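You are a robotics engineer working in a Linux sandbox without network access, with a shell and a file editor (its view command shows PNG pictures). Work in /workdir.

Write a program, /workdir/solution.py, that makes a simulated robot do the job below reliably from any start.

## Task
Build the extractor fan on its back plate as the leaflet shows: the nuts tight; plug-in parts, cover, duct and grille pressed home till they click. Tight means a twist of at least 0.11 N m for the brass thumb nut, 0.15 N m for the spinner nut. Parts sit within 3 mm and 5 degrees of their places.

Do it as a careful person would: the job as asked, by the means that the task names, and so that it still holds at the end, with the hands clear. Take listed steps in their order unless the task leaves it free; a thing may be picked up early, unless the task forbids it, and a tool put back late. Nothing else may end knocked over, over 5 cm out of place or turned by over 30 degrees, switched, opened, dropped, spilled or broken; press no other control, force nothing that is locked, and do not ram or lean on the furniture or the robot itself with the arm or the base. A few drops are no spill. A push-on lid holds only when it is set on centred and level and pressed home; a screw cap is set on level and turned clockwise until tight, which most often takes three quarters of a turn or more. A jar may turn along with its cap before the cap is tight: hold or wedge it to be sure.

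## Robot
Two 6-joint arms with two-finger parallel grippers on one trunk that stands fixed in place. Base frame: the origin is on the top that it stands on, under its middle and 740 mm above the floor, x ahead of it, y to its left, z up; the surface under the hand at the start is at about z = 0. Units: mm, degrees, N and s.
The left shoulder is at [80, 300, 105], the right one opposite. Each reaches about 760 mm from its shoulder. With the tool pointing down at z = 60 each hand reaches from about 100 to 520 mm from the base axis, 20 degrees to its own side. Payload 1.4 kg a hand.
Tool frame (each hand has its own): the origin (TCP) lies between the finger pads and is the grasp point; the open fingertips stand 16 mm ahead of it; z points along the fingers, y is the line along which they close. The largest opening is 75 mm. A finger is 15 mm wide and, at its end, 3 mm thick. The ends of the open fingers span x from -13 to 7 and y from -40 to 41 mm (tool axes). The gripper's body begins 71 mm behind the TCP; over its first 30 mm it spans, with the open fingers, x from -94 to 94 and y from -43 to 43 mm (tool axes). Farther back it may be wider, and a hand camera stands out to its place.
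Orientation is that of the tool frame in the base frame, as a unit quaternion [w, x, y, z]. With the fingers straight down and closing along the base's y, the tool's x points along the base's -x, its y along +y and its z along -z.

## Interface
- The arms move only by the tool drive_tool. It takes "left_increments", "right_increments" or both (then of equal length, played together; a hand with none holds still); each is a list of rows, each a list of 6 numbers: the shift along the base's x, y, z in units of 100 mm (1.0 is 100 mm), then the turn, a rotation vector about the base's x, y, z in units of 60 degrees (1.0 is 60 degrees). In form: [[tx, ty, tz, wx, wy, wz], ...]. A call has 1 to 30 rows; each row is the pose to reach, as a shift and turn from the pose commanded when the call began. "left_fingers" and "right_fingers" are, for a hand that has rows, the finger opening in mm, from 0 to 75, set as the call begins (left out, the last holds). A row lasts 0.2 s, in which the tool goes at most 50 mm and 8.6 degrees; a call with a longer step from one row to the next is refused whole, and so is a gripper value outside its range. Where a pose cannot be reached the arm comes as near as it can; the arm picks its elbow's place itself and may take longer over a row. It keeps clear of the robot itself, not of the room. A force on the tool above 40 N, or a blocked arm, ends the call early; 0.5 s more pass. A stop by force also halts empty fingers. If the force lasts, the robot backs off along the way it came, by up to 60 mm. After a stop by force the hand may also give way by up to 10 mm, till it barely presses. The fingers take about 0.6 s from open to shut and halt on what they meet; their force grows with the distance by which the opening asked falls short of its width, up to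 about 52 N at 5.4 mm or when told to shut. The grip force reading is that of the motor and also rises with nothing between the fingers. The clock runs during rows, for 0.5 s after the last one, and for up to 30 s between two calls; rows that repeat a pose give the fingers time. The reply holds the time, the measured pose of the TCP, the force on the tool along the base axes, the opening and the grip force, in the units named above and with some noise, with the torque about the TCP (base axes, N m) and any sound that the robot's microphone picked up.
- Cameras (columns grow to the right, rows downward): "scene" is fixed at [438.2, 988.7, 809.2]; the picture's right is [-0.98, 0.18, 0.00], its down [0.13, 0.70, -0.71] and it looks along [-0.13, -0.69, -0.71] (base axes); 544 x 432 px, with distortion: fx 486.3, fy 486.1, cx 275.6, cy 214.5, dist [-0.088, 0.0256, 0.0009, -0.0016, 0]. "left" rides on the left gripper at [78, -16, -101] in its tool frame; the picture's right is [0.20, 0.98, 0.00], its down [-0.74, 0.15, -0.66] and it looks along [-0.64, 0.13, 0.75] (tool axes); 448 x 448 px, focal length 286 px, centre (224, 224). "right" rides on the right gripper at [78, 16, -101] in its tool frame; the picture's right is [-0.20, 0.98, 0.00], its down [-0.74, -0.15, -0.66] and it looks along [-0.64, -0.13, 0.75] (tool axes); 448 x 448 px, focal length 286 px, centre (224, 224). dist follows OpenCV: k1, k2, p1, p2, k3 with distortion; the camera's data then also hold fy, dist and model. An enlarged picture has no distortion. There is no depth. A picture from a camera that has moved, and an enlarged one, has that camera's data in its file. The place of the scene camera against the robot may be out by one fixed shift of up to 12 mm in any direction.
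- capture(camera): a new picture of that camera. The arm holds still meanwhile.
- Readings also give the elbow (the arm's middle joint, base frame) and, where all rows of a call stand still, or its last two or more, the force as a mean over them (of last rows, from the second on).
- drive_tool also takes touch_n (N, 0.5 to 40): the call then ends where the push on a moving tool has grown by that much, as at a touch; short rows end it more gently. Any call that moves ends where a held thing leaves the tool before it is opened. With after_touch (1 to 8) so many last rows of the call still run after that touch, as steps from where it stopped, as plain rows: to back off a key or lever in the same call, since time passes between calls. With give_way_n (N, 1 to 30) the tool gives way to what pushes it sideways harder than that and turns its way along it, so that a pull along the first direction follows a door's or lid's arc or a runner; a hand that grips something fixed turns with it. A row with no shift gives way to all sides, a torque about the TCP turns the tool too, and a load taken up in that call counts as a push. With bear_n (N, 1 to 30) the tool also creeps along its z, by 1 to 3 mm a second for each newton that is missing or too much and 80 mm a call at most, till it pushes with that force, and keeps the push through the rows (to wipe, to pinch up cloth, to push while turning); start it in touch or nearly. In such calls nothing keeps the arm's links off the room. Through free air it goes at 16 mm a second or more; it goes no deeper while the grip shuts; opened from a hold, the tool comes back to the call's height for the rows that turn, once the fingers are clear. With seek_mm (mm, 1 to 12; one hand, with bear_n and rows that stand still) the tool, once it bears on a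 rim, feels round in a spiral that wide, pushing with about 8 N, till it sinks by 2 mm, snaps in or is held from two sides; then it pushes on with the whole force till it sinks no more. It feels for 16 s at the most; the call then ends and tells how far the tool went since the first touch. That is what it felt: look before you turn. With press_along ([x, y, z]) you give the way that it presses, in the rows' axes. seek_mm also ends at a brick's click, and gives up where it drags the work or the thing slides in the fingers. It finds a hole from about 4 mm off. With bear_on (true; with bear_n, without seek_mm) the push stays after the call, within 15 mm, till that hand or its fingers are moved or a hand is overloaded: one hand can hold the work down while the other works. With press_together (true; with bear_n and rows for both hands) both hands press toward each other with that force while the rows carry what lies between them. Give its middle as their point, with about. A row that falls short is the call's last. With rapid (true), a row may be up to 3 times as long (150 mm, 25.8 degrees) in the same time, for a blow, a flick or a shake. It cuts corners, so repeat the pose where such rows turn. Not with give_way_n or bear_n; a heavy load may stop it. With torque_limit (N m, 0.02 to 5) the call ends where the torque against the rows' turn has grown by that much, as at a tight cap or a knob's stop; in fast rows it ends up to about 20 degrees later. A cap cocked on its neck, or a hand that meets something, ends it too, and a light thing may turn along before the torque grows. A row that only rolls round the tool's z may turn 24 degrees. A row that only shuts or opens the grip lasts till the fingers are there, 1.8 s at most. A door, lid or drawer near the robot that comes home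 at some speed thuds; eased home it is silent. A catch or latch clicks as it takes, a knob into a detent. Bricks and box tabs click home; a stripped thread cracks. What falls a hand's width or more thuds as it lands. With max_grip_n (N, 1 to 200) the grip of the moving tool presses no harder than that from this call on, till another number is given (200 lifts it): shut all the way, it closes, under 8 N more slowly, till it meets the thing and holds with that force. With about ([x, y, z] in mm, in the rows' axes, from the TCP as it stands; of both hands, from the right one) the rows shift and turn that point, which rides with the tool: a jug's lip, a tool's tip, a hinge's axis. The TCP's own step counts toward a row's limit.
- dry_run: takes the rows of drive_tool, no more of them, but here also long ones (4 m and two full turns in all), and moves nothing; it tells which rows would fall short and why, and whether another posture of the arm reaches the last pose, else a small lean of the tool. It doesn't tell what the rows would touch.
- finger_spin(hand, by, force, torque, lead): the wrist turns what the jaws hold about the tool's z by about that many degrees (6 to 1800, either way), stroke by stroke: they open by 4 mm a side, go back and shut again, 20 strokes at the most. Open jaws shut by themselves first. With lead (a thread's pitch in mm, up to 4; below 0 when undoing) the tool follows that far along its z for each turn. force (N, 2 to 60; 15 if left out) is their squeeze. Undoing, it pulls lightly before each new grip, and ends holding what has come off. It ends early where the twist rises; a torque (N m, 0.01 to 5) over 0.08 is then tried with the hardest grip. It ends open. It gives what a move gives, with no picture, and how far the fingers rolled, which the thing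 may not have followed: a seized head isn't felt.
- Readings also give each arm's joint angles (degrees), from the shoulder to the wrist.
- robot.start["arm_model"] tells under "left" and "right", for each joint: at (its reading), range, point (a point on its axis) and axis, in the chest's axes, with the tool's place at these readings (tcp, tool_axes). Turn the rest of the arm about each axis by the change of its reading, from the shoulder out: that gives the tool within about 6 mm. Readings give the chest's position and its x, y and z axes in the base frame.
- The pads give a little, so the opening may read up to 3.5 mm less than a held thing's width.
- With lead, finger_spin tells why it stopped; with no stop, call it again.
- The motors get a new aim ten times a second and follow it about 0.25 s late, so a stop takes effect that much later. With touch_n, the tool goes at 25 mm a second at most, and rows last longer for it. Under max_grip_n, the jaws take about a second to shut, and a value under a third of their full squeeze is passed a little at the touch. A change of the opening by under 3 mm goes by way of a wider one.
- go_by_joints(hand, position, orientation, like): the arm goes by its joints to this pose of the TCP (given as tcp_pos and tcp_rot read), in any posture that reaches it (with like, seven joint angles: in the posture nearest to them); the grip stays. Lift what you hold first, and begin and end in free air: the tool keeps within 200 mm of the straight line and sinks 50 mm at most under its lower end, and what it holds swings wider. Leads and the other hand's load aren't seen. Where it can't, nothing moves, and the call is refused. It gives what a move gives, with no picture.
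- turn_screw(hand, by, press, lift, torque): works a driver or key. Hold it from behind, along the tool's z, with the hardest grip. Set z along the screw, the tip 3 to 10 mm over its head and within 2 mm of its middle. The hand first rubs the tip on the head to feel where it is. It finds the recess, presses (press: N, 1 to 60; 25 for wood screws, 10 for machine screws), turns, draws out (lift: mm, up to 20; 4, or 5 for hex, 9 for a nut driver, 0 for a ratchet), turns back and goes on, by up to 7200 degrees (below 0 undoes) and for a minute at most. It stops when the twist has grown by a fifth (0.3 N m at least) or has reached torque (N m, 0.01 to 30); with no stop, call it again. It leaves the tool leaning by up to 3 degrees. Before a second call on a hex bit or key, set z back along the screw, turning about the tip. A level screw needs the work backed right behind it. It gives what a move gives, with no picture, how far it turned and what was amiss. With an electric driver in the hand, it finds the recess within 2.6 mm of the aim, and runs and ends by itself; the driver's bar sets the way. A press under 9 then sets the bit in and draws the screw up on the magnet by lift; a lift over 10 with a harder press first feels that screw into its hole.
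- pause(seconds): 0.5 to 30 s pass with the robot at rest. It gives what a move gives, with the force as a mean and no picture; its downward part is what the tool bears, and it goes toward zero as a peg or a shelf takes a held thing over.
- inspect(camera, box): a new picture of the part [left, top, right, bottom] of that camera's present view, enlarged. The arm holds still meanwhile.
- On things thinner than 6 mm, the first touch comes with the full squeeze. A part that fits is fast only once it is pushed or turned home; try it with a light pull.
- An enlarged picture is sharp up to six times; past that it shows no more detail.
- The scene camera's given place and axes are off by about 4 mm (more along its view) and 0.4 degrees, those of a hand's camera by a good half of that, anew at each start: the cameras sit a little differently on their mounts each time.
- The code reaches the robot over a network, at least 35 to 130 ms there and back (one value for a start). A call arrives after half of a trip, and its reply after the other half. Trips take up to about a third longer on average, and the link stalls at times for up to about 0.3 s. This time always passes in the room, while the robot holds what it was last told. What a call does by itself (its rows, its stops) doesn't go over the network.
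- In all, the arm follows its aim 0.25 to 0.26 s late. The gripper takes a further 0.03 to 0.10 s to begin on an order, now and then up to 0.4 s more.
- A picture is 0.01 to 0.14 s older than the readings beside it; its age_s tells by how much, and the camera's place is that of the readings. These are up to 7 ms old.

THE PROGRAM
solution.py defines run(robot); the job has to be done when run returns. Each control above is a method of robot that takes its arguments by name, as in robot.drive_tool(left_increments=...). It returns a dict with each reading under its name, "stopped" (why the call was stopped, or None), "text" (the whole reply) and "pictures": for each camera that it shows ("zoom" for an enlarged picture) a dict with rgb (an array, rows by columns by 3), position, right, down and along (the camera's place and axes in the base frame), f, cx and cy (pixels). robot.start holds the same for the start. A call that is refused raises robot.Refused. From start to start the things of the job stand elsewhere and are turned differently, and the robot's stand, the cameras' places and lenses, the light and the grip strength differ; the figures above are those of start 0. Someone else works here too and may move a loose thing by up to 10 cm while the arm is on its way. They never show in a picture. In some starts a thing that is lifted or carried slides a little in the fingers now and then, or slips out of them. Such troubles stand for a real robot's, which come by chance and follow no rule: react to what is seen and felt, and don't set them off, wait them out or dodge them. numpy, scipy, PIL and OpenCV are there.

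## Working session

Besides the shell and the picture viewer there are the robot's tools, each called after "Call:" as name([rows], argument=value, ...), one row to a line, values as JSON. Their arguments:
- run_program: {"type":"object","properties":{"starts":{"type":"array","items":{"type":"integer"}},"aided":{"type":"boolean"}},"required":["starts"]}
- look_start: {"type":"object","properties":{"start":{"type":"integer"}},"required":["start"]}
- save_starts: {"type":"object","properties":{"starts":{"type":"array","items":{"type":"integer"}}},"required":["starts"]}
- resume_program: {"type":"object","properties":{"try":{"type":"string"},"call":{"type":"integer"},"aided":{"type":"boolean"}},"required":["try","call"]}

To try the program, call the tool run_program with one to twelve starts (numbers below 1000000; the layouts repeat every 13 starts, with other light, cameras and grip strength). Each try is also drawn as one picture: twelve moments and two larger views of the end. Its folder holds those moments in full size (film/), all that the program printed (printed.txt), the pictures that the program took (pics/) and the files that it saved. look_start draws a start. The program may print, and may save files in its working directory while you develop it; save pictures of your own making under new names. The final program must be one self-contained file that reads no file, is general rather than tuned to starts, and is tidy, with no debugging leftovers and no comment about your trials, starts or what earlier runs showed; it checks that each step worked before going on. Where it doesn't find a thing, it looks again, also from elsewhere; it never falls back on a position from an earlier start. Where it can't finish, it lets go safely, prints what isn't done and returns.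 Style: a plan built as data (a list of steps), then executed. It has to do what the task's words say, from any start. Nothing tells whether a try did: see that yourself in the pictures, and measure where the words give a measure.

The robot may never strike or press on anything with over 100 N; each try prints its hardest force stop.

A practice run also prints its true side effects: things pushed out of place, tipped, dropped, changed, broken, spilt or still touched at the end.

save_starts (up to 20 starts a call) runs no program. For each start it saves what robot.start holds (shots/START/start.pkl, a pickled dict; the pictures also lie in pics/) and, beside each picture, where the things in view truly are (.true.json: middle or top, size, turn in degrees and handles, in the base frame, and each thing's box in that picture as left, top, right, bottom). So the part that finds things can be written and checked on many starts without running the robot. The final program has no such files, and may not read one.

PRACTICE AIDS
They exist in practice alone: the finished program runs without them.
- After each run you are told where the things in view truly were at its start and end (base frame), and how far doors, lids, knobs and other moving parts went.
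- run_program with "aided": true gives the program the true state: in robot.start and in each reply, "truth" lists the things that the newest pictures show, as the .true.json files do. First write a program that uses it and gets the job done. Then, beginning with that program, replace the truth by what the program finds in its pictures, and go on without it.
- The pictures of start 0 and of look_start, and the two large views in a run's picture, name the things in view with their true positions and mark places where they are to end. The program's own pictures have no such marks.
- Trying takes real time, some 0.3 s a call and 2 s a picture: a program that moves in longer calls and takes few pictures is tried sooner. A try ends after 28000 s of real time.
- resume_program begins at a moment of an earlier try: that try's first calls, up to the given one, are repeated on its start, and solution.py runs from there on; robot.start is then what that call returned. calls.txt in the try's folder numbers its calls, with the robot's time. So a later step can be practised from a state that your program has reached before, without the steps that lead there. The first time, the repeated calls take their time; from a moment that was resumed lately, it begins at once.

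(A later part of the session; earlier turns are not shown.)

```bash
cd /workdir; wc -l src/*.py; cat dev/wrap.py; cat dev/xlib.py
```

```text
   101 src/a_geometry.py
   190 src/b_solids.py
    99 src/c_models.py
   223 src/d_vision.py
   302 src/e_arm.py
    87 src/f_gauge.py
   114 src/g_room.py
   199 src/h_grips.py
   125 src/i_bench.py
   379 src/j_survey.py
   257 src/k_handling.py
   388 src/l_fitting.py
    31 src/m_plan.py
  2495 total
"""Logging around the program: log.txt, dNNN.pkl (fits, drawn on demand by dev/d.py), states."""
from xlib import *
import traceback
G=dict(clock=0,n=0,pics=0,calls=0,b=None); fits=[]
def log(*a):
    with open('log.txt','a') as f: print('%5.0f'%G['clock'],*a,file=f)
def r1(v,n=1): return np.round(np.asarray(v,float),n)+0.0
def hook(cls,name):
    old=getattr(cls,name)
    def deco(f):
        setattr(cls,name,lambda *a,**k:f(old,*a,**k)); return f
    return deco
@hook(Arm,'note')
def _(old,a,reply):
    old(a,reply); G['clock']=reply['clock']; G['calls']+=1; e=extra(a)
    if e and G['calls']>2 or reply.get('stopped'): log('      reply',a.name,'w',a.opening,r1(a.tool[:3,3]),'F',reply[a.name+'_wrist_force'],'|',reply['stopped'],'|',[x[:150] for x in e])
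    return reply
@hook(Arm,'picture')
def _(old,a,box=None):
    v=old(a,box); G['pics']+=1; v.no=G['pics']; return v
@hook(Arm,'pulse')
def _(old,a,step):
    q=a.q; st=a.pulse_start.copy(); old(a,step); G['pulses']=G.get('pulses',0)+1
    open('pulses.txt','a').write(json.dumps([a.name,q.tolist(),step.tolist(),(a.q-q).tolist(),st.tolist(),a.held and a.held.kind.name])+'\n')
@hook(Arm,'follow')
def _(old,a,path,*p,**k):
    q0=a.q; r=old(a,path,*p,**k)
    if not r: open('lags.txt','a').write(json.dumps([a.name,a.held and a.held.kind.name,a.q.tolist(),(a.q-path[-1]).tolist(),np.sign(path[-1]-([q0]+list(path))[-2]).tolist(),(a.strain(Z,a.held.body().middle) if a.held else np.zeros(6)).tolist(),a.held and a.held.kind.weight])+'\n')
    return r
@hook(Arm,'trim')
def _(old,a,goal,point,*p,**k):
    G['pulses']=0; r=old(a,goal,point,*p,**k); e=gap(goal@pose(point),a.tool@pose(point))
    log('    trim',G['pulses'],'pulses, off',r1(e),*(('droop',r1(a.droop)) if a.droop.any() else ())); return r
@hook(S,'fit')
def _(old,views,cam,t,o,*a):
    r=old(views,cam,t,o,*a); fits.append((views,cam,[x.moved(r.move) for x in t],o,r)); del fits[:-20]
    if t[0].model is PLATE: G['plate']=r; G['views']=views
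    return r
KEY={id(m):k for k,m in MODELS.items()}|{id(PLATE):'plate',id(LEAFLET):'leaflet',id(MAST):'mast',id(ARM_FOOT):'foot'}
def dump(b,arm,views,targets):
    G['n']+=1; os.makedirs('d',exist_ok=True)
    with open('d/%03d.pkl'%G['n'],'wb') as f:
        pickle.dump(dict(pics=[v.no for v in views],cam=arm.camera,tool=arm.tool,opening=arm.opening,targets=[(KEY[id(t.model)],t.T) for t in targets],
            loose=[(p.kind.name,p.T) for p in b.loose],held=arm.held and (arm.held.kind.name,arm.held.T),work=b.work,fitted=[(p.kind.name,p.T) for p in b.fitted]),f)
    return 'd%03d'%G['n']
def listing(b): return ' '.join('%s(%.0f,%.0f|%.2f)'%(p.kind.name[:4],*p.T[:2,3],p.merit) for p in sorted(b.loose,key=lambda p:p.kind.name))
@hook(Surveyor,'look')
def _(old,b,arm):
    l=old(b,arm); log('    look',arm.name,'pic',l.view.no,r1(arm.camera[:3,3],0)); return l
@hook(Surveyor,'notice')
def _(old,b,look):
    was=list(b.loose); old(b,look); f=lambda p:'%s(%.0f,%.0f|%.2f)'%(p.kind.name,*p.T[:2,3],p.merit)+('' if p.upright else 'up%s'%r1(p.T[2,:3]))
    near=lambda p,L:any(q.kind is p.kind and norm(q.T[:2,3]-p.T[:2,3])<15 for q in L)
    new=[f(p) for p in b.loose if not near(p,was)]; gone=[f(p) for p in was if not near(p,b.loose)]
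    if new or gone: log('    notice pic',look.view.no,'+',*new,'-',*gone)
@hook(Surveyor,'survey')
def _(old,b):
    G['b']=b; old(b); log('SURVEY',len(b.looks),'looks',len(b.gauge.sightings),'sightings; plate',r1(b.plate[:2,3]),r1(yaw_of(b.plate)),'leaflet',b.leaflet is not None and (r1(b.leaflet[:2,3]),r1(yaw_of(b.leaflet))),listing(b)); save(b,'survey')
@hook(Surveyor,'measure_loose')
def _(old,b,arm,part,span):
    fits.clear(); T,rise,r=old(b,arm,part,span)
    log('   loose',part.kind.name,'m %.2f'%r.match,r.count,'moved',r1(gap(part.T,T)),'rise %.1f'%rise,'up',r1(T[2,:3]),dump(b,arm,fits[-1][0],[Body(part.kind.model,shifted(T,rise*Z))]) if fits else ''); return T,rise,r
@hook(Handler,'pick')
def _(old,b,arm,part,grip):
    log('  pick',arm.name,part.kind.name,r1(part.T[:2,3],0),'tilt',grip.tilt,'skew',round(yaw_of(grip.askew)),*(() if part.upright else ('up',r1(part.T[2,:3]),'->',r1(grip.ends)))); old(b,arm,part,grip)
    log('   held w',arm.opening,'m %.2f'%arm.held.merit,'off',r1(gap(inverse(grip.T),arm.held.T)),dump(b,arm,fits[-1][0],[arm.held.body(arm.tool)]))
@hook(Handler,'watch_held')
def _(old,b,arm,view,others):
    fits.clear(); T=arm.held.T; m=old(b,arm,view,others); G['held']=m
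    if len(fits)>1: log('   WATCH m %.2f'%fits[0][4].match,'best %.2f'%max(f[4].match for f in fits[1:]),'moved',r1(gap(T,arm.held.T)),dump(b,arm,[view],[arm.held.body(arm.tool)]))
    return m
@hook(Handler,'put_down')
def _(old,b,arm,*a):
    log('  put_down',arm.name,arm.held.kind.name); p=old(b,arm,*a); log('   put at',r1(p.T[:2,3],0),'up',r1(p.T[2,:3]),[t for t in tru(arm,p.kind.name.split()[-1]) if norm(t[0]-p.centre)<40]); return p
@hook(Fitter,'sight')
def _(old,b,step,seat,doubt):
    w=b.work; a=b.left; fits.clear()
    try: views=old(b,step,seat,doubt)
    except Trouble:
        log('   sight FAILED m %.2f'%G['plate'].match,dump(b,a,G['views'],[Body(PLATE,b.work)]+[p.body(b.work) for p in b.fitted]+([a.held.body(a.tool)] if a.held else []))); raise
    r=G['plate']
    d=dump(b,a,views,[Body(PLATE,b.work)]+[p.body(b.work) for p in b.fitted]+([a.held.body(a.tool)] if a.held else []))
    rel=inverse(b.work@seat)@a.tool@a.held.T if a.held else None
    log('   sight m %.2f'%r.match,r.count,'jump',r1(gap(w@seat,b.work@seat)[:3]),*(('held %.2f'%G['held'],'rel',r1(rel[:3,3]),'lean',r1(np.degrees(rel[:2,2])),'yaw %.1f'%yaw_of(rel)) if a.held else ()),d); return views
@hook(Fitter,'fit_fitted')
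def _(old,b,part,views,doubt):
    T,r=old(b,part,views,doubt); log('   fitted?',part.kind.name,'m %.2f'%r.match,r.count,'off',r1(gap(part.T,T)),'sd',r1(r.spread)); return T,r
@hook(Fitter,'bear_down')
def _(old,b,seat,h,force):
    a=b.left; old(b,seat,h,force); rel=inverse(b.work@seat)@a.tool@a.held.T
    log('   push to',h,force,'N -> rel',r1(rel[:3,3]),'F',a.reply['left_wrist_force'],'catches',b.catches,'w',a.opening)
@hook(Arm,'drive')
def _(old,a,aims,fingers=None,**k):
    r=old(a,aims,fingers,**k)
    if fingers==0 and not a.held and 'max_grip_n' in k and G.get('screw'): log('    stroke',k,'z %.1f'%a.tool[2,3],'q6 %.0f'%a.q[5],'w',a.opening,'g',a.reply[a.name+'_grasp_force'],'Mz',a.reply[a.name+'_moment'][2],[t for t in tru(a,'nut') if t[0][2]>30 and norm(t[0][:2]-a.tool[:2,3])<25])
    return r
@hook(Fitter,'install')
def _(old,b,step):
    log('STEP',PLAN.index(step),step.name)
    try: old(b,step)
    except (Stuck,Trouble,b.robot.Refused) as e: log('TROUBLE',repr(e),[f.name for f in traceback.extract_tb(e.__traceback__) if f.name not in('_','<lambda>')]); raise
    save(b,'s%02d'%PLAN.index(step),False)
@hook(Fitter,'screw')
def _(old,b,step,seat):
    G['screw']=1
    try: old(b,step,seat)
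    finally: G['screw']=0
class Stop(BaseException): pass
LIMIT=dict(clock=3300,tries=5)
@hook(Fitter,'empty_hands')
def _(old,b):
    G['tries']=G.get('tries',0)+1
    if G['clock']>LIMIT['clock']: log('TIME LIMIT'); raise Stop
    old(b)
    if G['tries']>LIMIT['tries'] and G.get('step'): raise Stop
@hook(Arm,'allows')
def _(old,a,path):
    r=old(a,path)
    if not r: log('    guard refuses',a.name,r1(path[-1],0))
    return r
@hook(Fitter,'press_on')
def _(old,b,button,wanted):
    old(b,button,wanted); log('   press_on',r1(button[:3,3]),'catches',b.catches)
@hook(Fitter,'persist')
def _(old,b,action,*a):
    if not a: return old(b,action)
    G['tries']=0; G['step']=1; step=a[0]
    try: old(b,action,step)
    except Stop:
        if G['clock']>LIMIT['clock']: raise
        log('SKIPPED',step.name); print('SKIPPED',step.name); save(b,'skip%02d'%PLAN.index(step),False)
        if step.name in('motor',): raise
    finally: G['step']=0
def go(robot):
    S.print=lambda *a:(log('PRINT',*a),'Fitted' in str(a[0])[:7] or print(*a))
    t=time.process_time()
    try: S.run(robot)
    except Stop: pass
    except BaseException:
        log('CRASH',traceback.format_exc())
        if G['b']: save(G['b'],'crash',False)
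        raise
    log('END cpu %.0f'%(time.process_time()-t),G['calls'],'calls',G['pics'],'pics',__import__('resource').getrusage(0).ru_maxrss//1024,'MB')
"""Helpers for experiments: from xlib import *"""
import sys,os,pickle,time,json; sys.path.insert(0,'/workdir/dev')
from mock import S,NAMES,lib
globals().update({k:v for k,v in vars(S).items() if not k.startswith('__')})
def truth_parts(b,layout):
    for t in json.load(open(f'/workdir/shots/{layout}/pics/000_scene.true.json'))['things']:
        T=standing(*t['centre'][:2],t['yaw'])
        if 'leaflet' in t['name']: b.leaflet=T
        else: b.loose.append(Part(KINDS[NAMES[t['name']]],T@pose((0,-11*(t['name']=='fan motor'),0)),0.8))
class P(pickle.Pickler):
    def persistent_id(s,o):
        if o is s.robot: return 'robot'
        if isinstance(o,Kind): return o.name
    def reducer_override(s,o):
        if isinstance(o,View): return (_view,(o.rgb,o.f,o.centre,o.read))
        return NotImplemented
def _view(rgb,f,c,read): return View(dict(rgb=rgb,f=f,cx=c[0]+.5,cy=c[1]+.5,position=read[:3,3],right=read[:3,0],down=read[:3,1],along=read[:3,2]))
class U(pickle.Unpickler):
    def persistent_load(s,i): return s.robot if i=='robot' else KINDS[i]
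def save(b,name,looks=True):
    for a in b.arms: a.reply={k:v for k,v in a.reply.items() if k!='pictures'}
    keep=b.looks
    if not looks: b.looks=[replace(l,view=None) for l in keep]
    with open(name+'.state','wb') as f: p=P(f); p.robot=b.robot; p.dump(b)
    b.looks=keep
def restore(robot,path):
    u=U(open(path,'rb')); u.robot=robot; b=u.load()
    r=robot.pause(seconds=0.5)
    for a in b.arms:
        q=a.q; a.note(r)
        if abs(q-a.q).max()>.25: print('restore: q differs',a.name,a.q-q)
    return b
def offline(path):
    u=U(open(path,'rb')); u.robot=None; b=u.load(); b.__dict__.setdefault('fallen',{}); return b
def show(views,cam,targets,others,name):
    lib.sheet([lib.overlay(S,v,cam,targets,others,2) for v in views],name,2)
def extra(a): return [l for l in a.reply['text'].split('\n') if l and ('out of reach' in l or not l.startswith(('left','right','clock','chest')))]
def tru(a,name): return [(t['centre'],t['yaw'],t['tilt']) for t in a.reply.get('truth',[]) if name in t['name']]
def pic(path):
    from PIL import Image
    p=json.load(open(path.replace('.png','.json'))); p['rgb']=np.array(Image.open(path).convert('RGB')); return View(p)
def layout_of(robot):
    mine={(t['name'],tuple(t['centre'])) for t in robot.start['truth']}
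    return max(range(13),key=lambda l:len(mine&{(t['name'],tuple(t['centre'])) for t in json.load(open(f'/workdir/shots/{l}/pics/000_scene.true.json'))['things']}))
```

```bash
cd /workdir; cat src/e_arm.py
```

```text
# ---------------------------------------------------------------------------------------------- arms

LIMITS = np.array([[-148, 173], [-88, 118], [20, 175], [-88, 88], [2, 178], [-118, 118]], float)
UPPER_ARM, FOREARM, FOREARM_ANGLE, WRIST_DROP = 264.0, np.hypot(245, 60), np.degrees(np.arctan2(245, 60)), 74.0
WRIST_TO_TCP = np.array([44.0, 0.0, 166.26])
PARKED = np.array([-10.0, -12, 105, 80, 90, 0])
WIDE_F, WIDE_SIZE = 286.0, 448
MOUNTS = {"left": twist([78.18, -16.14, -99.42, -34.37, -27.98, 74.69]),
          "right": twist([78.18, 16.12, -99.92, -29.53, -36.18, 96.82])}

# Friction leaves each joint this far short of its aim. A pulse, a one-row jerk of the aim, moves it by
# PULSE_GAIN times what the pulse has beyond PULSE_START (backward, forward).
FRICTION = np.array([0.45, 1.1, 0.75, 0.7, 0.65, 0.5])
STIFFNESS = np.array([80, 80, 80, 10, 10, 10]) * 1000 * np.radians(1)  # N mm for a degree of lag
PULSE_START = np.array([[0.65, 0.65], [2.2, 2.0], [1.55, 1.07], [1.1, 1.1], [1.0, 1.0], [0.9, 0.9]])
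PULSE_GAIN = np.array([0.3, 0.55, 0.55, 0.36, 0.38, 0.38])

# What readings leave out: the joints' offsets, the sag of joints 2 to 5 under weight, the shift and lean of the
# arm's foot, and a twist of the camera's mount.
FLAW_MEAN = np.r_[0, 0, 0, 0, 0, 0, 0.45, 1.0, 2.4, 4.5, 0, 0, 0, 0, -0.7, 0, 0, 0, 0, 0, 0]
FLAW_SPREAD = np.r_[0.4, 0.5, 0.7, 3, 1, 2, 0.15, 0.4, 1.2, 2, 15, 5, 3, 0.8, 0.8, 2, 2, 2, 0.15, 0.15, 0.15]


def upright(degrees):
    """The direction in the arm's plane, as (outward, upward), that leans by so much from the vertical."""
    a = np.radians(degrees)
    return np.array([np.sin(a), np.cos(a)])


def room_of(q):
    """How far each joint is from its limits; a nearly straight elbow has little reach to give."""
    return np.minimum((q - LIMITS[:, 0]) / (1, 1, 5, 1, 1, 1), LIMITS[:, 1] - q)


def legal(q):
    return np.clip(q, LIMITS[:, 0] + 0.3, LIMITS[:, 1] - 0.3)


class Chain:
    """The geometry of one arm with its flaws: where the hand truly is at given readings of the joints."""

    def __init__(self, name, flaws=0 * FLAW_MEAN):
        self.name, self.flaws = name, flaws
        self.side = 1 if name == "left" else -1
        self.foot = twist(np.r_[flaws[10:15], 0] + (60, 300 * self.side, 0, 0, 0, 0))
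        self.base = self.foot[:3, 3]
        self.mount = MOUNTS[name] @ twist(flaws[15:])

    def bones(self, q):
        """Shoulder, elbow, wrist joint and wrist middle in the arm's plane, and the hand's turn against that plane."""
        pitch = q[1] + q[2] + q[3] - 180
        points = np.cumsum([(20, 105), UPPER_ARM * upright(q[1]), FOREARM * upright(q[1] + q[2] - 90 + FOREARM_ANGLE),
                            -WRIST_DROP * upright(pitch)], 0)
        return points, turn(Y * pitch) @ turn(X * self.side * (q[4] - 90)) @ turn(Z * self.side * q[5]) @ DOWN

    def slack(self, q):
        """By how much the joints truly stand beyond their readings."""
        points, R = self.bones(q)
        shoulder, elbow, joint, middle = points[:, 0]
        hand = middle + 60 * R[0, 2]
        loads = [0, elbow + 1.3 * joint + 0.9 * hand - 3.2 * shoulder, 1.3 * joint + 0.9 * hand - 2.2 * elbow,
                 0.9 * hand + 0.4 * middle - 1.3 * joint, -54 * self.side * R[1, 2], 0]
        return self.flaws[:6] + np.r_[0, self.flaws[6:10], 0] * loads / 1000

    def skeleton(self, q):
        """The true points of the joints, and the true pose of the tool."""
        q = q + self.slack(q)
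        points, R = self.bones(q)
        swing = self.foot[:3, :3] @ turn(-Z * self.side * q[0])
        points = self.base + points @ swing[:, ::2].T
        return points, pose(points[-1] + swing @ R @ WRIST_TO_TCP, swing @ R)

    def tool(self, q):
        return self.skeleton(q)[1]

    def camera(self, q):
        return self.tool(q) @ self.mount

    def jacobian(self, q, point=np.zeros(3)):
        """The shift and turn of a point of the tool for one degree of each joint."""
        here = self.tool(q) @ pose(point)
        return np.stack([gap(here, self.tool(q + 0.01 * d) @ pose(point)) * 100 for d in np.eye(6)], 1)

    def solve(self, T, margin=2.0):
        """The joint readings that bring the tool to T, or None if they would come within margin of a limit."""
        T = inverse(self.foot) @ T
        middle = T[:3, 3] - T[:3, :3] @ WRIST_TO_TCP
        azimuth = np.degrees(np.arctan2(middle[1], middle[0]))
        M = turn(-Z * azimuth) @ T[:3, :3] @ DOWN
        pitch, lean, roll = np.degrees([np.arctan2(M[0, 2], M[2, 2]), -np.arcsin(np.clip(M[1, 2], -1, 1)),
                                        np.arctan2(M[1, 0], M[1, 1])])
        span = np.array([norm(middle[:2]) - 20, middle[2] - 105]) + WRIST_DROP * upright(pitch)
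        length = norm(span)
        if not 40 < length < UPPER_ARM + FOREARM:
            return None
        direction = np.degrees(np.arctan2(*span))
        upper, fore = (np.degrees(np.arccos((length ** 2 + a * a - b * b) / (2 * a * length)))
                       for a, b in ((UPPER_ARM, FOREARM), (FOREARM, UPPER_ARM)))
        q2, q3 = direction - upper, upper + fore + 90 - FOREARM_ANGLE
        true = np.array([-self.side * azimuth, q2, q3, pitch + 180 - q2 - q3, 90 + self.side * lean, self.side * roll])
        q = true - self.slack(true - self.slack(true - self.flaws[:6]))
        return q if room_of(q).min() > margin else None


class Arm:
    """Moves one arm by joint angles, and makes up for the friction in its joints."""

    def __init__(self, robot, name):
        self.robot, self.name = robot, name
        self.ideal, self.chain = Chain(name), Chain(name, FLAW_MEAN)
        self.pulse_start = PULSE_START.copy()
        self.droop = np.zeros(6)
        self.held = self.hold = self.taken_from = None
        self.catches = 0
        self.note(robot.start)
        self.home = self.aim = self.sent = self.q
        self.aim_known = False

    def listen(self, reply):
        """Counts the catches that are heard to take, less those that let go."""
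        for line in reply["text"].splitlines():
            if line.startswith("heard"):
                self.catches += line.count("snap") + line.count("click") - line.count("pop")
        return reply

    def note(self, reply):
        """Takes in the readings; the finer reading of the tool's place sharpens those of the joints."""
        self.reply = reply
        q = np.delete(reply[f"{self.name}_joint angles"], 2)
        J = self.ideal.jacobian(q)[:3]
        miss = np.array(reply[f"{self.name}_tcp_pos"]) - self.ideal.tool(q)[:3, 3]
        self.q = q + J.T @ np.linalg.solve(J @ J.T + 4 * np.eye(3), miss)
        self.opening = reply[f"{self.name}_grip_width"]
        return self.listen(reply)

    @property
    def tool(self):
        return self.chain.tool(self.q)

    @property
    def camera(self):
        return self.chain.camera(self.q)

    def picture(self, box=None):
        if box is None:
            return View(self.listen(self.robot.capture(camera=self.name))["pictures"][self.name])
        return View(self.listen(self.robot.inspect(camera=self.name, box=box))["pictures"]["zoom"])

    def sag(self, q):
        """How far the arm's own weight and that of the held part bend the joints."""
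        return self.droop + (self.strain(self.held.kind.weight * Z, self.held.body().middle, q) if self.held else 0)

    def increments(self, path):
        """The argument that gives a path of joint angles as rows; their turn runs on past a half circle."""
        origin, rows = self.ideal.tool(self.sent), [np.zeros(6)]
        for q in path:
            row = gap(origin, self.ideal.tool(q))
            if row[3:] @ rows[-1][3:] < -90 ** 2:
                row[3:] -= 360 * unit(row[3:])
            rows.append(row)
        return {f"{self.name}_increments": np.round(rows[1:] / np.repeat([100, 60], 3), 6).tolist()}

    def allows(self, path):
        """Whether the robot, which keeps clear of itself, would follow a path of joint angles."""
        with suppress(self.robot.Refused):
            rows = self.increments(path[::-1][::len(path) // 30 + 1][::-1])
            return "fall short" not in self.listen(self.robot.dry_run(**rows))["text"]
        return True

    def drive(self, aims, fingers=None, **options):
        """Plays joint aims as rows, with more rows where a step is too long. Gives the reason of an early stop, or None."""
        corners, orders = [self.sent] + [legal(q + self.sag(q)) for q in aims], []
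        for a, b in zip(corners, corners[1:]):
            step = gap(self.ideal.tool(a), self.ideal.tool(b)) / (3 if options.get("rapid") else 1)
            orders += list(np.linspace(a, b, int(max(norm(step[:3]) / 48, norm(step[3:]) / 8.3)) + 2)[1:])
        if fingers is not None:
            options[f"{self.name}_fingers"] = float(np.clip(fingers, 0, 75))
        for chunk in (orders[first:first + 30] for first in range(0, len(orders), 30)):
            reply = self.note(self.robot.drive_tool(**self.increments(chunk), **options))
            if reply["stopped"]:
                self.lose_aim()
                return reply["stopped"]
            self.sent, self.aim = chunk[-1], chunk[-1] - self.sag(chunk[-1])
            if "out of reach" in reply["text"]:
                self.lose_aim()
                self.anchor()
                if abs(self.q - chunk[-1]).max() > 10:
                    return "it fell short"
        return None

    def lose_aim(self):
        self.aim, self.sent, self.aim_known = self.q, self.q, False

    def anchor(self):
        """Makes the aim known again after a call that changed it by itself."""
        if not self.aim_known:
            q = legal(self.q)
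            T = self.ideal.tool(q)
            with suppress(self.robot.Refused):
                self.note(self.robot.go_by_joints(
                    hand=self.name, position=T[:3, 3].tolist(), like=np.insert(q, 2, 0).tolist(),
                    orientation=np.roll(Rotation.from_matrix(T[:3, :3]).as_quat(), 1).tolist()))
                self.aim, self.sent, self.aim_known = q, q, True

    def rows_along(self, path, speed, spin=5.0):
        """Aims that follow a path of joint angles, easing in and out, by at most speed mm and spin degrees a row."""
        path = np.array(path)
        poses = [self.ideal.tool(q) for q in path]
        steps = np.array([gap(A, B) for A, B in zip(poses, poses[1:])])
        effort = np.maximum(norm(steps[:, :3]) / speed, norm(steps[:, 3:]) / min(spin, speed / 3))
        effort = np.r_[0, np.cumsum(np.maximum(effort, abs(np.diff(path, axis=0)).max(1) / (spin + 2)) + 1e-9)]
        count = int(effort[-1] + 3.2)
        ramp = np.minimum(np.arange(count) + 0.7, count - np.arange(count) - 0.5).clip(0, 2.5)
        times = np.r_[0, np.cumsum(ramp)] / ramp.sum() * effort[-1]
        aims = np.stack([np.interp(times, effort, joint) for joint in path.T], 1)
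        lead = FRICTION * np.clip(np.diff(aims, axis=0) / 0.02, -1, 1)
        return list(aims[1:] + lead)

    def follow(self, path, speed=36.0, **options):
        rows = self.rows_along([self.q, *path], speed)
        return self.drive(rows + [rows[-1]] * 2 + [path[-1]], **options)

    def pulse(self, step):
        """Moves the joints by a small step. Learns how hard a pulse each one needs, and how much it droops."""
        before, joints, way = self.q, np.arange(6), (step > 0).astype(int)
        size = self.pulse_start[joints, way] + np.minimum(abs(step) / PULSE_GAIN, 2.2)
        self.drive([before + np.sign(step) * size, before + np.clip(step, -0.8, 0.8)])
        short = (np.minimum(abs(step), 2.2 * PULSE_GAIN) - np.sign(step) * (self.q - before)) * (step != 0)
        self.pulse_start[joints, way] += 0.4 * np.clip(short / PULSE_GAIN, -0.6, 0.6)
        self.pulse_start = np.clip(self.pulse_start, 0.5 * PULSE_START, 1.5 * PULSE_START)
        crept = (self.q - before) * (step == 0)
        self.droop = np.clip(self.droop - (crept + 0.15 * np.sign(crept)) * (abs(crept) > 0.15), -2, 2)

    def line(self, goal):
        """Joint angles along the straight way of the tool to a goal, or None if a part of it is out of reach."""
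        start = self.tool
        step = gap(start, goal)
        shares = np.linspace(0, 1, int(max(norm(step[:3]) / 6, norm(step[3:]) / 4)) + 2)[1:]
        path = [self.chain.solve(between(start, goal, share), -1.0) for share in shares]
        return None if any(q is None for q in path) else path

    def trim(self, goal, point, within, lean=0.6, turn_within=0.3, above=0.0):
        """Brings a point of the tool to where it is at the goal pose, by pulses.

        The shoulder joint, which moves the tool up and down, is left short so that the point stays about `above`
        mm higher. The wrist does the fine work. Gives the angle of the shoulder at which the goal is reached.
        """
        J = self.chain.jacobian(self.q, point)
        weights = np.array([20, 20, 20, 1, 1, 0.5 / turn_within])
        errors = []
        for _ in range(14):
            error = gap(self.tool @ pose(point), goal @ pose(point))
            errors.append(norm(error[:3] + above * Z))
            for joints in ([1, 3, 4, 5], [0, 1, 3, 4, 5], [1, 2, 3, 4, 5], [0, 1, 2, 3, 4, 5]):
                step = np.zeros(6)
                step[joints] = np.linalg.lstsq(J[:, joints] * weights[:, None], error * weights, rcond=None)[0]
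                if norm((error - J @ step)[3:5]) < lean and room_of(self.q + step).min() > 0.8:
                    break
            shoulder = self.q[1] + step[1]
            step[1] += above / J[2, 1]
            sideways = norm(J[:2].T) * abs(step)
            needed = (sideways > 0.6 * within) | (abs(step) > [9, 9, 9, 9, 9, turn_within])
            needed[1] = abs(step[1] * J[2, 1]) > max(1.0, 0.45 * above)
            if not needed[[1, 5]].any() and norm(J[:2] @ (step * (np.arange(6) != 1))) < within or not needed.any():
                break
            if len(errors) > 4 and min(errors[-4:]) > max(2.5, 0.8 * errors[-5]):
                break
            self.pulse(step * needed)
        return shoulder

    def lower(self, shoulder):
        """Goes the last few mm by the shoulder joint alone, while friction holds the others where they are."""
        only = np.eye(6)[1]
        step = shoulder - self.q[1]
        if abs(step) > 1.0:
            lead = 0.55 * np.sign(step) * FRICTION[1]
            self.drive([self.q + only * (share * step + lead) for share in (0.4, 0.7, 0.9, 1, 1)] + [self.q + only * step])
        else:
            self.pulse(only * step)

    def strain(self, force, point, q=None):
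        """How far beyond the joints their aims must lie for a point of the tool to push with a force."""
        return np.degrees(self.chain.jacobian(self.q if q is None else q, point)[:3].T @ force) / STIFFNESS

    def push(self, goal, force, point, rows=8):
        """Goes for some joint angles while the push of a point of the tool grows to a force."""
        strain = self.strain(force, point)
        step = goal - self.q + strain + FRICTION * np.clip((goal - self.q + strain) / 0.3, -1, 1)
        shares = np.r_[np.linspace(0, 1, rows + 1)[1:], 1, 1]
        return self.drive([self.aim + share * (self.q + step - self.aim) for share in shares])

    def relax(self):
        """Takes the strain out of the joints."""
        self.drive([self.aim + share * (self.q - self.aim) for share in (0.3, 0.6, 0.85, 1)])

    def rest(self, seconds):
        self.note(self.robot.pause(seconds=seconds))

    def grip(self, opening, rows=3, **options):
        return self.drive([self.aim] * rows, fingers=opening, **options)
```

```bash
cd /workdir; cat src/i_bench.py src/k_handling.py
```

```text
# ---------------------------------------------------------------------------------------------- bench

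# Where the leaflet and the wall behind it, and where any part, may stand as long as they have not been found.
FAR_SIDE = [Body(Model([block((365, 1000), (-800, 800), (0, 300), GREY, step=99)]), np.eye(4)),
            *(Body(WALL, standing(0, 0, yaw) @ standing(0, 455)) for yaw in (-45, -135))]
LOW_AIR = Body(Model([block((-300, 1000), (-800, 800), (0, 95), GREY, step=99)]), np.eye(4))
CELLS = np.array([(x, y, 10.0) for x in range(-30, 781, 30) for y in range(-480, 721, 30)])


def around(point, spread):
    """A weight for each cell that falls off with the distance from a point."""
    return np.exp(-0.5 * (norm((CELLS - point)[:, :2]) / spread) ** 2)


class Trouble(Exception):
    """A step did not work out, and may be tried afresh."""


class Stuck(Exception):
    """The job cannot go on."""


class Bench:
    """What is known of the table and the things on it, and the moves between them."""

    def __init__(self, robot):
        self.robot = robot
        self.arms = self.left, self.right = Arm(robot, "left"), Arm(robot, "right")
        self.gauge = Gauge(self.arms)
        self.plate = self.work = self.leaflet = self.table = None
        self.loose, self.fitted = [], []
        self.fallen = {}  # For each kind of part that may have fallen over: where its top is thought to point.
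        self.unknown, self.unseen = FAR_SIDE + [LOW_AIR], np.ones(len(CELLS))

    def fixtures(self):
        bodies = [Body(MAST, np.eye(4), True)] + [Body(ARM_FOOT, pose(arm.ideal.base), True) for arm in self.arms]
        return bodies + ([] if self.leaflet is None else [Body(LEAFLET, self.leaflet, True)])

    def walls(self):
        return [] if self.leaflet is None else [Body(WALL, self.leaflet)]

    def assembly(self, unsure=False):
        if self.plate is None:
            return []
        return [Body(PLATE, self.plate, unsure)] + [part.body(self.plate, unsure) for part in self.fitted]

    def scenery(self, but=(), unsure=False):
        return self.fixtures() + self.assembly(unsure) + [part.body(unsure=unsure) for part in self.loose if part not in but]

    def other(self, arm):
        return self.right if arm is self.left else self.left

    def space(self, arm, opening=None, but=(), loaded=True):
        other = self.other(arm)
        return Space(arm, self.scenery(but) + self.walls() + self.unknown,
                     arm_balls(other.chain, other.q) + (0, 0, 0, ARM_GUARD),
                     arm.opening if opening is None else opening, arm.held.body() if loaded and arm.held else None)

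    def ways(self, arm, goal, fingers):
        """Clear paths to some joint angles: straight there, and by way of the parked posture."""
        space = self.space(arm, max(arm.opening, fingers))
        for stops in ([goal], [PARKED, goal]) if goal is not None else ():
            legs = [space.route(start, end) for start, end in zip([arm.q] + stops, stops)]
            if None not in legs:
                yield sum(legs, [])

    def way(self, arm, goal, fingers=0, beyond=()):
        """A clear path that the robot allows, as it does the postures beyond its end; or None."""
        return next((path for path in self.ways(arm, goal, fingers) if arm.allows([*path, *beyond])), None)

    def check_hold(self, arm):
        """Makes sure that the held part is still between the fingers; one that hangs by its end is taken to hang low."""
        held = arm.held
        if held and arm.opening < max(1.2, arm.hold.width - 8):
            self.fallen[held.kind], self.unseen = Z, np.maximum(self.unseen, 3 * around(arm.tool[:3, 3], 120))
            held.T = shifted(held.T, Z * (TIP - 8 - carry(held.T, held.kind.model.corners)[:, 2].min()))
            arm.held, arm.hold = held if arm.opening > 1.2 else None, replace(arm.hold, width=arm.opening)
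            raise Trouble(f"the {held.kind.name} has slipped in the fingers, or out of them")

    def check_move(self, arm, stopped):
        if stopped:
            arm.rest(1.0)
        self.check_hold(arm)
        if stopped:
            raise Trouble(f"the {arm.name} arm was stopped: {stopped}")

    def travel(self, arm, goal, fingers=None):
        """Moves an arm through free air to some joint angles."""
        arm.anchor()
        path = self.way(arm, goal, fingers or 0) or next(self.ways(arm, goal, fingers or 0), None)
        if path is None:
            raise Trouble(f"the {arm.name} arm has no clear way")
        arm.droop = np.zeros(6)
        self.check_move(arm, arm.follow(path, fingers=fingers))

    def slide(self, arm, goal, speed=12.0):
        """Moves the tool straight to a pose."""
        path = arm.line(goal)
        if path is None:
            raise Trouble(f"the {arm.name} arm cannot reach")
        self.check_move(arm, arm.follow(path, speed))

    def back_off(self, arm):
        """Lifts a hand till it is clear of everything."""
        arm.anchor()
        for _ in range(3):
            path = arm.line(shifted(arm.tool, 25 * Z)) or arm.line(backed(arm.tool, 25))
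            if path and not self.space(arm).free(arm.q, 8, 10):
                self.check_move(arm, arm.follow(path, 8.0))

    def close_view(self, arm, points, least=75):
        """An enlarged picture of some points."""
        pixels = WIDE_F * (lambda p: p[:, :2] / np.maximum(p[:, 2:], 1))(carry(inverse(arm.camera), points)) + WIDE_SIZE / 2
        side = np.clip(np.ptp(pixels, axis=0).max() + 24, least, WIDE_SIZE)
        corner = np.clip((pixels.min(0) + pixels.max(0) - side) / 2, 0, WIDE_SIZE - side)
        return arm.picture([int(v) for v in (*corner, *(corner.astype(int) + int(side)))])

    def hand(self, arm):
        return Body(hand_model(round(arm.opening)), arm.tool, unsure=True)

    def park(self, arm):
        if abs(PARKED - arm.q).max() > 5:
            self.travel(arm, PARKED)


# ---------------------------------------------------------------------------------------------- handling

# Ways in which a part may have slid or swung between the fingers.
SLIPS = np.array([[x, 0, z, 0, 0, 0] for x, z in ((0, 0), (0, 5), (0, -4), (5, 0), (-5, 0), (0, 10), (0, 15))]
                 + [[swing / 15, 0, 0, 0, swing, 0] for swing in (7, -7, 14, -14, 21, -21)])
PINCH = np.array([0, 0, TIP - 4])


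def by_cost(options, *costs):
    """Yields options of finite cost, the cheapest first. Their costs add up, and are reckoned only as they are needed."""
    queue = [(0.0, k, 0) for k in range(len(options))]
    while queue:
        total, k, stage = heappop(queue)
        if stage == len(costs):
            yield options[k]
        elif (total := total + costs[stage](options[k])) < np.inf:
            heappush(queue, (total, k, stage + 1))


def posture_cost(chain, q):
    """Grows as joints come near their limits, and as the hand comes near the foot of an arm."""
    hand = carry(chain.tool(q), [(-22, 0, -76), (-66, 0, -95)])
    feet = np.c_[np.full(2, 60), 300 * np.sign(hand[:, 1]), np.minimum(hand[:, 2], 92)]
    return np.maximum(0, 10 - room_of(q)).sum() + abs(q[5]) / 25 + 2 * max(0, 145 - norm(hand - feet).min())


def way_cost(space, poses, least):
    """The cost of passing through some poses of the tool; infinite if one is out of reach or has too little room."""
    joints = [space.arm.chain.solve(T, 3.0) for T in poses]
    if any(q is None for q in joints):
        return np.inf
    clear = np.inf
    for q in joints:
        clear = min(clear, space.measure(q)[0])
        if clear < least:
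            return np.inf
    return max(posture_cost(space.arm.chain, q) for q in joints) + 40 / (clear + 1)


class Handler(Surveyor):
    """Picks parts up and puts them down."""

    def __init__(self, robot):
        super().__init__(robot)
        self.failed_grips = []

    def grip_cost(self, arm, part, grip, but=(), least=3.0):
        """The cost of a grip where the part stands: room, the camera's sight of the part, and failures with its like."""
        poses = [grip.on(part.T, grip.back * share) for share in (0, 0.5, 1)]
        space = self.space(arm, grip.opening, [part, *but], False)
        cost = way_cost(space, poses, least)
        if cost == np.inf:
            return cost
        eye = carry(poses[-1], arm.chain.mount[:3, 3])
        sights = carry(part.T, part.kind.model.cloud[::5]) - eye
        hidden = (cast(space.bodies, eye, unit(sights))[0] < norm(sights) - 2).mean()
        alike = sum(hand is arm and norm(gap(T, poses[0])) < 25 for hand, T in self.failed_grips)
        return cost + 120 * hidden ** 2 + 20 * alike

    def choose_grip(self, arm, part, onward=lambda grip: 0.0, but=()):
        """The best grip on a loose part, or None; onward tells the cost of what is to follow with a grip."""
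        def own_cost(grip):
            return grip.cost if arm.chain.solve(grip.on(part.T), 3.0) is not None and grip.fits else np.inf

        grips = by_cost(grips_of(part.kind, tuple(part.up.round(4) + 0.0)), own_cost, onward,
                        lambda grip: self.grip_cost(arm, part, grip, but))
        refusals = 0
        for grip in grips:
            before, at = (arm.chain.solve(grip.on(part.T, back)) for back in (grip.back, 0))
            space = replace(self.space(arm, grip.opening, [part, *but]), load=Body(part.kind.model, inverse(grip.T)))
            away = space.route(before, PARKED)
            if away and arm.allows([*np.linspace(arm.q, PARKED, 12), *away[::-1], before, at]):
                return grip
            refusals += 1 if away else 8
            if refusals > 30:
                break
        return None

    def choose_hand(self, part, but=()):
        """The arm that grips a part best, and its grip."""
        options = [(arm, self.choose_grip(arm, part, but=but)) for arm in self.arms]
        return min((option for option in options if option[1]), key=lambda option: option[1].cost, default=(None, None))

    def fit_held(self, arm, view, others, prior, spans, slip=SLIPS[0]):
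        """Fits the held part to a picture, as if it had slipped so. Gives its pose in the tool's frame, and the match."""
        tool = arm.tool
        result = fit([view], arm.camera, [arm.held.body(tool)], [self.hand(arm)] + others, tool @ pose(PINCH), prior, spans, slip)
        return inverse(tool) @ result.move @ tool @ arm.held.T, result.match

    def watch_held(self, arm, view, others):
        """Follows the held part if it has crept, slid or swung between the fingers. Gives how well it matches the picture."""
        self.check_hold(arm)
        held = arm.held
        match = self.fit_held(arm, view, others, [0.01] * 6, [0.8])[1]
        for share, gain, prior, spans, slips in ((0.7, 0.1, [0.2, 0.2, 0.2, 0.2, 0.5, 0.2], [1.5, 1, 0.6], SLIPS[:1]),
                                                 (0.6, 0.25, [1, 0.5, 3, 0.5, 5, 0.5], [4, 2.5, 1.5, 1, 0.6], SLIPS)):
            if match < share * held.merit:
                T, better = max((self.fit_held(arm, view, others, prior, spans, slip) for slip in slips), key=lambda fit: fit[1])
                if better > match + gain:
                    held.T, match = T, better
        return match

    def held_view(self, arm):
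        corners = arm.held.kind.model.corners
        return self.close_view(arm, carry(arm.tool @ arm.held.T, np.vstack([corners - 5, corners + 5])))

    def doubt(self, part, spread):
        """Takes note that a loose part may be anywhere within about so many mm."""
        part.merit, self.unseen = LIKELY, np.maximum(self.unseen, 3 * around(part.T[:3, 3], spread))

    def reach_for(self, arm, part, grip):
        """Brings the open hand before a loose part and measures it from there. Gives its pose."""
        name, planned = part.kind.name, grip.on(part.T)
        self.travel(arm, arm.chain.solve(grip.on(part.T, grip.back), 1.0), grip.opening)
        T, rise, result = self.measure_loose(arm, part, 14)
        there = result.merit(1.3) > POOR
        if there:
            part.T, part.merit = T, 1.0
        elif result.count > 20:
            self.doubt(part, 70)
        self.notice(self.look(arm))
        if not there or part not in self.loose:
            self.failed_grips.append((arm, planned))
            raise Trouble(f"the {name} is not where it was")
        part.merit = 0.7
        if norm(gap(planned, grip.on(part.T))) > 20 or self.grip_cost(arm, part, grip, least=0.5) == np.inf:
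            raise Trouble(f"the {name} needs another grip")
        return shifted(T, Z * rise)

    def pick(self, arm, part, grip):
        """Grips a loose part and lifts it clear; one that cannot be made out in the fingers is set back."""
        T = self.reach_for(arm, part, grip)
        self.slide(arm, shifted(grip.on(T), Z * 3))
        shoulder = arm.trim(grip.on(T), PINCH, 0.6, lean=0.7, turn_within=1.0, above=2.0)
        if norm((carry(arm.tool, PINCH) - carry(grip.on(T), PINCH))[:2]) > 4:
            self.failed_grips.append((arm, grip.on(part.T)))
            raise Trouble(f"the fingers do not get to the {part.kind.name}")
        arm.lower(shoulder)
        arm.grip(grip.width + 3, 2)
        arm.grip(0, 4, max_grip_n=200)
        arm.hold, arm.taken_from, taken_at = grip, part, arm.tool
        if max(1.2, grip.width - 5) < arm.opening < grip.width + 3:
            arm.held = Part(part.kind, inverse(taken_at) @ T @ grip.askew, 0.8)
            arm.held.T[1, 3] = inverse(grip.T)[1, 3]
            self.loose.remove(part)
            self.slide(arm, backed(taken_at, grip.back))
            view, others = self.held_view(arm), self.scenery(unsure=True)
            arm.held.T = self.fit_held(arm, view, others, [3, 1.5, 2, 0.7, 1.5, 1.5], [4, 2.5, 2, 1.5, 1, 1, 0.6, 0.6])[0]
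            arm.held.merit = self.watch_held(arm, view, others)
            if arm.held.merit > POOR:
                return
            self.slide(arm, taken_at, 6.0)
            self.loose.append(part)
        self.failed_grips.append((arm, grip.on(part.T)))
        self.doubt(part, 50)
        self.let_go(arm, grip.opening)
        raise Trouble(f"the fingers have no good hold on the {part.kind.name}")

    def let_go(self, arm, opening):
        """Opens the fingers and draws them back."""
        arm.relax()
        arm.held = None
        arm.grip(max(arm.opening, arm.hold.width) + 1, 3)
        arm.grip(opening, 2)
        self.slide(arm, backed(arm.tool, arm.hold.back))

    def free_spots(self, arm, kind):
        """Places for a part on the table, those first that are roomy and handy for this arm and the left one."""
        radius, height = kind.model.high[1:]
        things, merits, spots = self.scenery(), {}, []
        for x, y in product(range(100, 601, 20), range(-300, 561, 20)):
            points = np.array([[x, y, 4.0], [x, y, 20.0]])
            awkward = sum(weight * max(0, abs(norm(points[0] - hand.chain.base) - 320) - 70)
                          for hand, weight in ((self.left, 0.4), (arm, 0.2)))
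            if awkward < 100 and self.table.distance(points[0] - 50 * Z) < -20:
                room = distance_to(things, points, radius, 70 + height / 3)
                if room > 15 + height / 4:
                    merits[x, y] = room - awkward - abs(y - 100) / 30
        for x, y in sorted(merits, key=merits.get, reverse=True):
            if all(norm(spot - (x, y)) > 35 for spot in spots):
                spots.append(np.array([x, y]))
        return spots

    def landing(self, arm, T):
        """The tool's poses before and as it stands the held part at T."""
        return [backed(T @ inverse(arm.held.T), back) for back in (arm.hold.back, 0)]

    def choose_spot(self, arm, suits):
        """The pose in which to let the held part go: on the best free spot where it then suits, or else on any."""
        kind, grip, before = arm.held.kind, arm.hold, arm.taken_from
        space = replace(self.space(arm, grip.opening, loaded=False), floor=-np.inf)
        spots, R = self.free_spots(arm, kind)[:60] + [before.centre], levelled(before.T[:3, :3], grip.lands)
        for R, test, least in ((R, suits, 8.0), (R, bool, 3.0), (before.T[:3, :3], bool, 3.0)):
            for spot in spots:
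                places = [kind.resting(turn(Z * yaw) @ R, spot) for yaw in range(0, 360, 15)]
                places = by_cost(places, lambda T: way_cost(space, self.landing(arm, T), least))
                for T in islice(places, 4 if R[2, 2] > 0.5 else None):
                    above, at = map(arm.chain.solve, self.landing(arm, T))
                    if test(self.released(arm, T)) and self.way(arm, above, beyond=[at]):
                        return T
        raise Trouble(f"there is no free spot for the {kind.name}")

    def released(self, arm, T):
        """The held part as it comes to rest when it is let go at a pose."""
        up = max(arm.hold.ends, arm.taken_from.up, key=lambda up: up @ T[2, :3])
        return Part(arm.held.kind, arm.held.kind.settled(T, up), 0.7)

    def put_down(self, arm, suits=bool):
        """Sets the held part down on a free spot where it suits. Gives the part as it rests there."""
        held, grip = arm.held, arm.hold
        T = self.choose_spot(arm, suits)
        self.travel(arm, arm.chain.solve(self.landing(arm, T)[0]))
        self.watch_held(arm, self.held_view(arm), self.scenery(unsure=True))
        self.notice(self.look(arm))
        goal = self.landing(arm, T)[1]
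        if way_cost(replace(self.space(arm, grip.opening), floor=-np.inf), [goal], 1.0) == np.inf:
            raise Trouble(f"the spot for the {held.kind.name} will not do")
        self.slide(arm, shifted(goal, Z * 3))
        arm.lower(arm.trim(shifted(goal, -2 * Z), held.T[:3, 3], 3.0, lean=1.0, turn_within=3.0, above=5.0))
        self.check_hold(arm)
        part = self.released(arm, arm.tool @ held.T)
        self.loose.append(part)
        self.let_go(arm, grip.opening)
        return part

    def bring_near(self, part, suits, patience=2):
        """Moves a loose part to a free spot where it suits; parts that are in the way of the hand go first."""
        self.park(self.left)
        arm, grip = self.choose_hand(part)
        if grip is None and patience:
            arm, grip = self.choose_hand(part, but=self.loose)
            for other in [other for other in self.loose if grip and other is not part]:
                if self.grip_cost(arm, part, grip, [rest for rest in self.loose if rest is not other]) == np.inf:
                    self.bring_near(other, lambda moved: norm(moved.T[:2, 3] - part.T[:2, 3]) > 150, patience - 1)
            arm, grip = self.choose_hand(part)
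        if grip is None:
            self.doubt(part, 70)
            raise Trouble(f"no hand can grip the {part.kind.name}")
        self.park(self.other(arm))
        self.pick(arm, part, grip)
        self.park(arm)
        top = self.put_down(arm, suits).T[:3, 2]
        if part.kind in self.fallen:
            self.fallen[part.kind] = top
        self.park(self.right)

    def uncover(self, kind):
        """Finds the loose parts of a kind after the largest part, which may hide one, has been moved."""
        for large in sorted(self.loose, key=lambda part: -part.kind.bulk)[:1]:
            self.unseen = np.maximum(self.unseen, 3 * around(large.centre, 100))
            self.bring_near(large, lambda moved: norm(moved.centre - large.centre) > 150)
        parts = self.find(kind)
        if not parts:
            raise Stuck(f"no {kind.name} is to be seen")
        return parts
```

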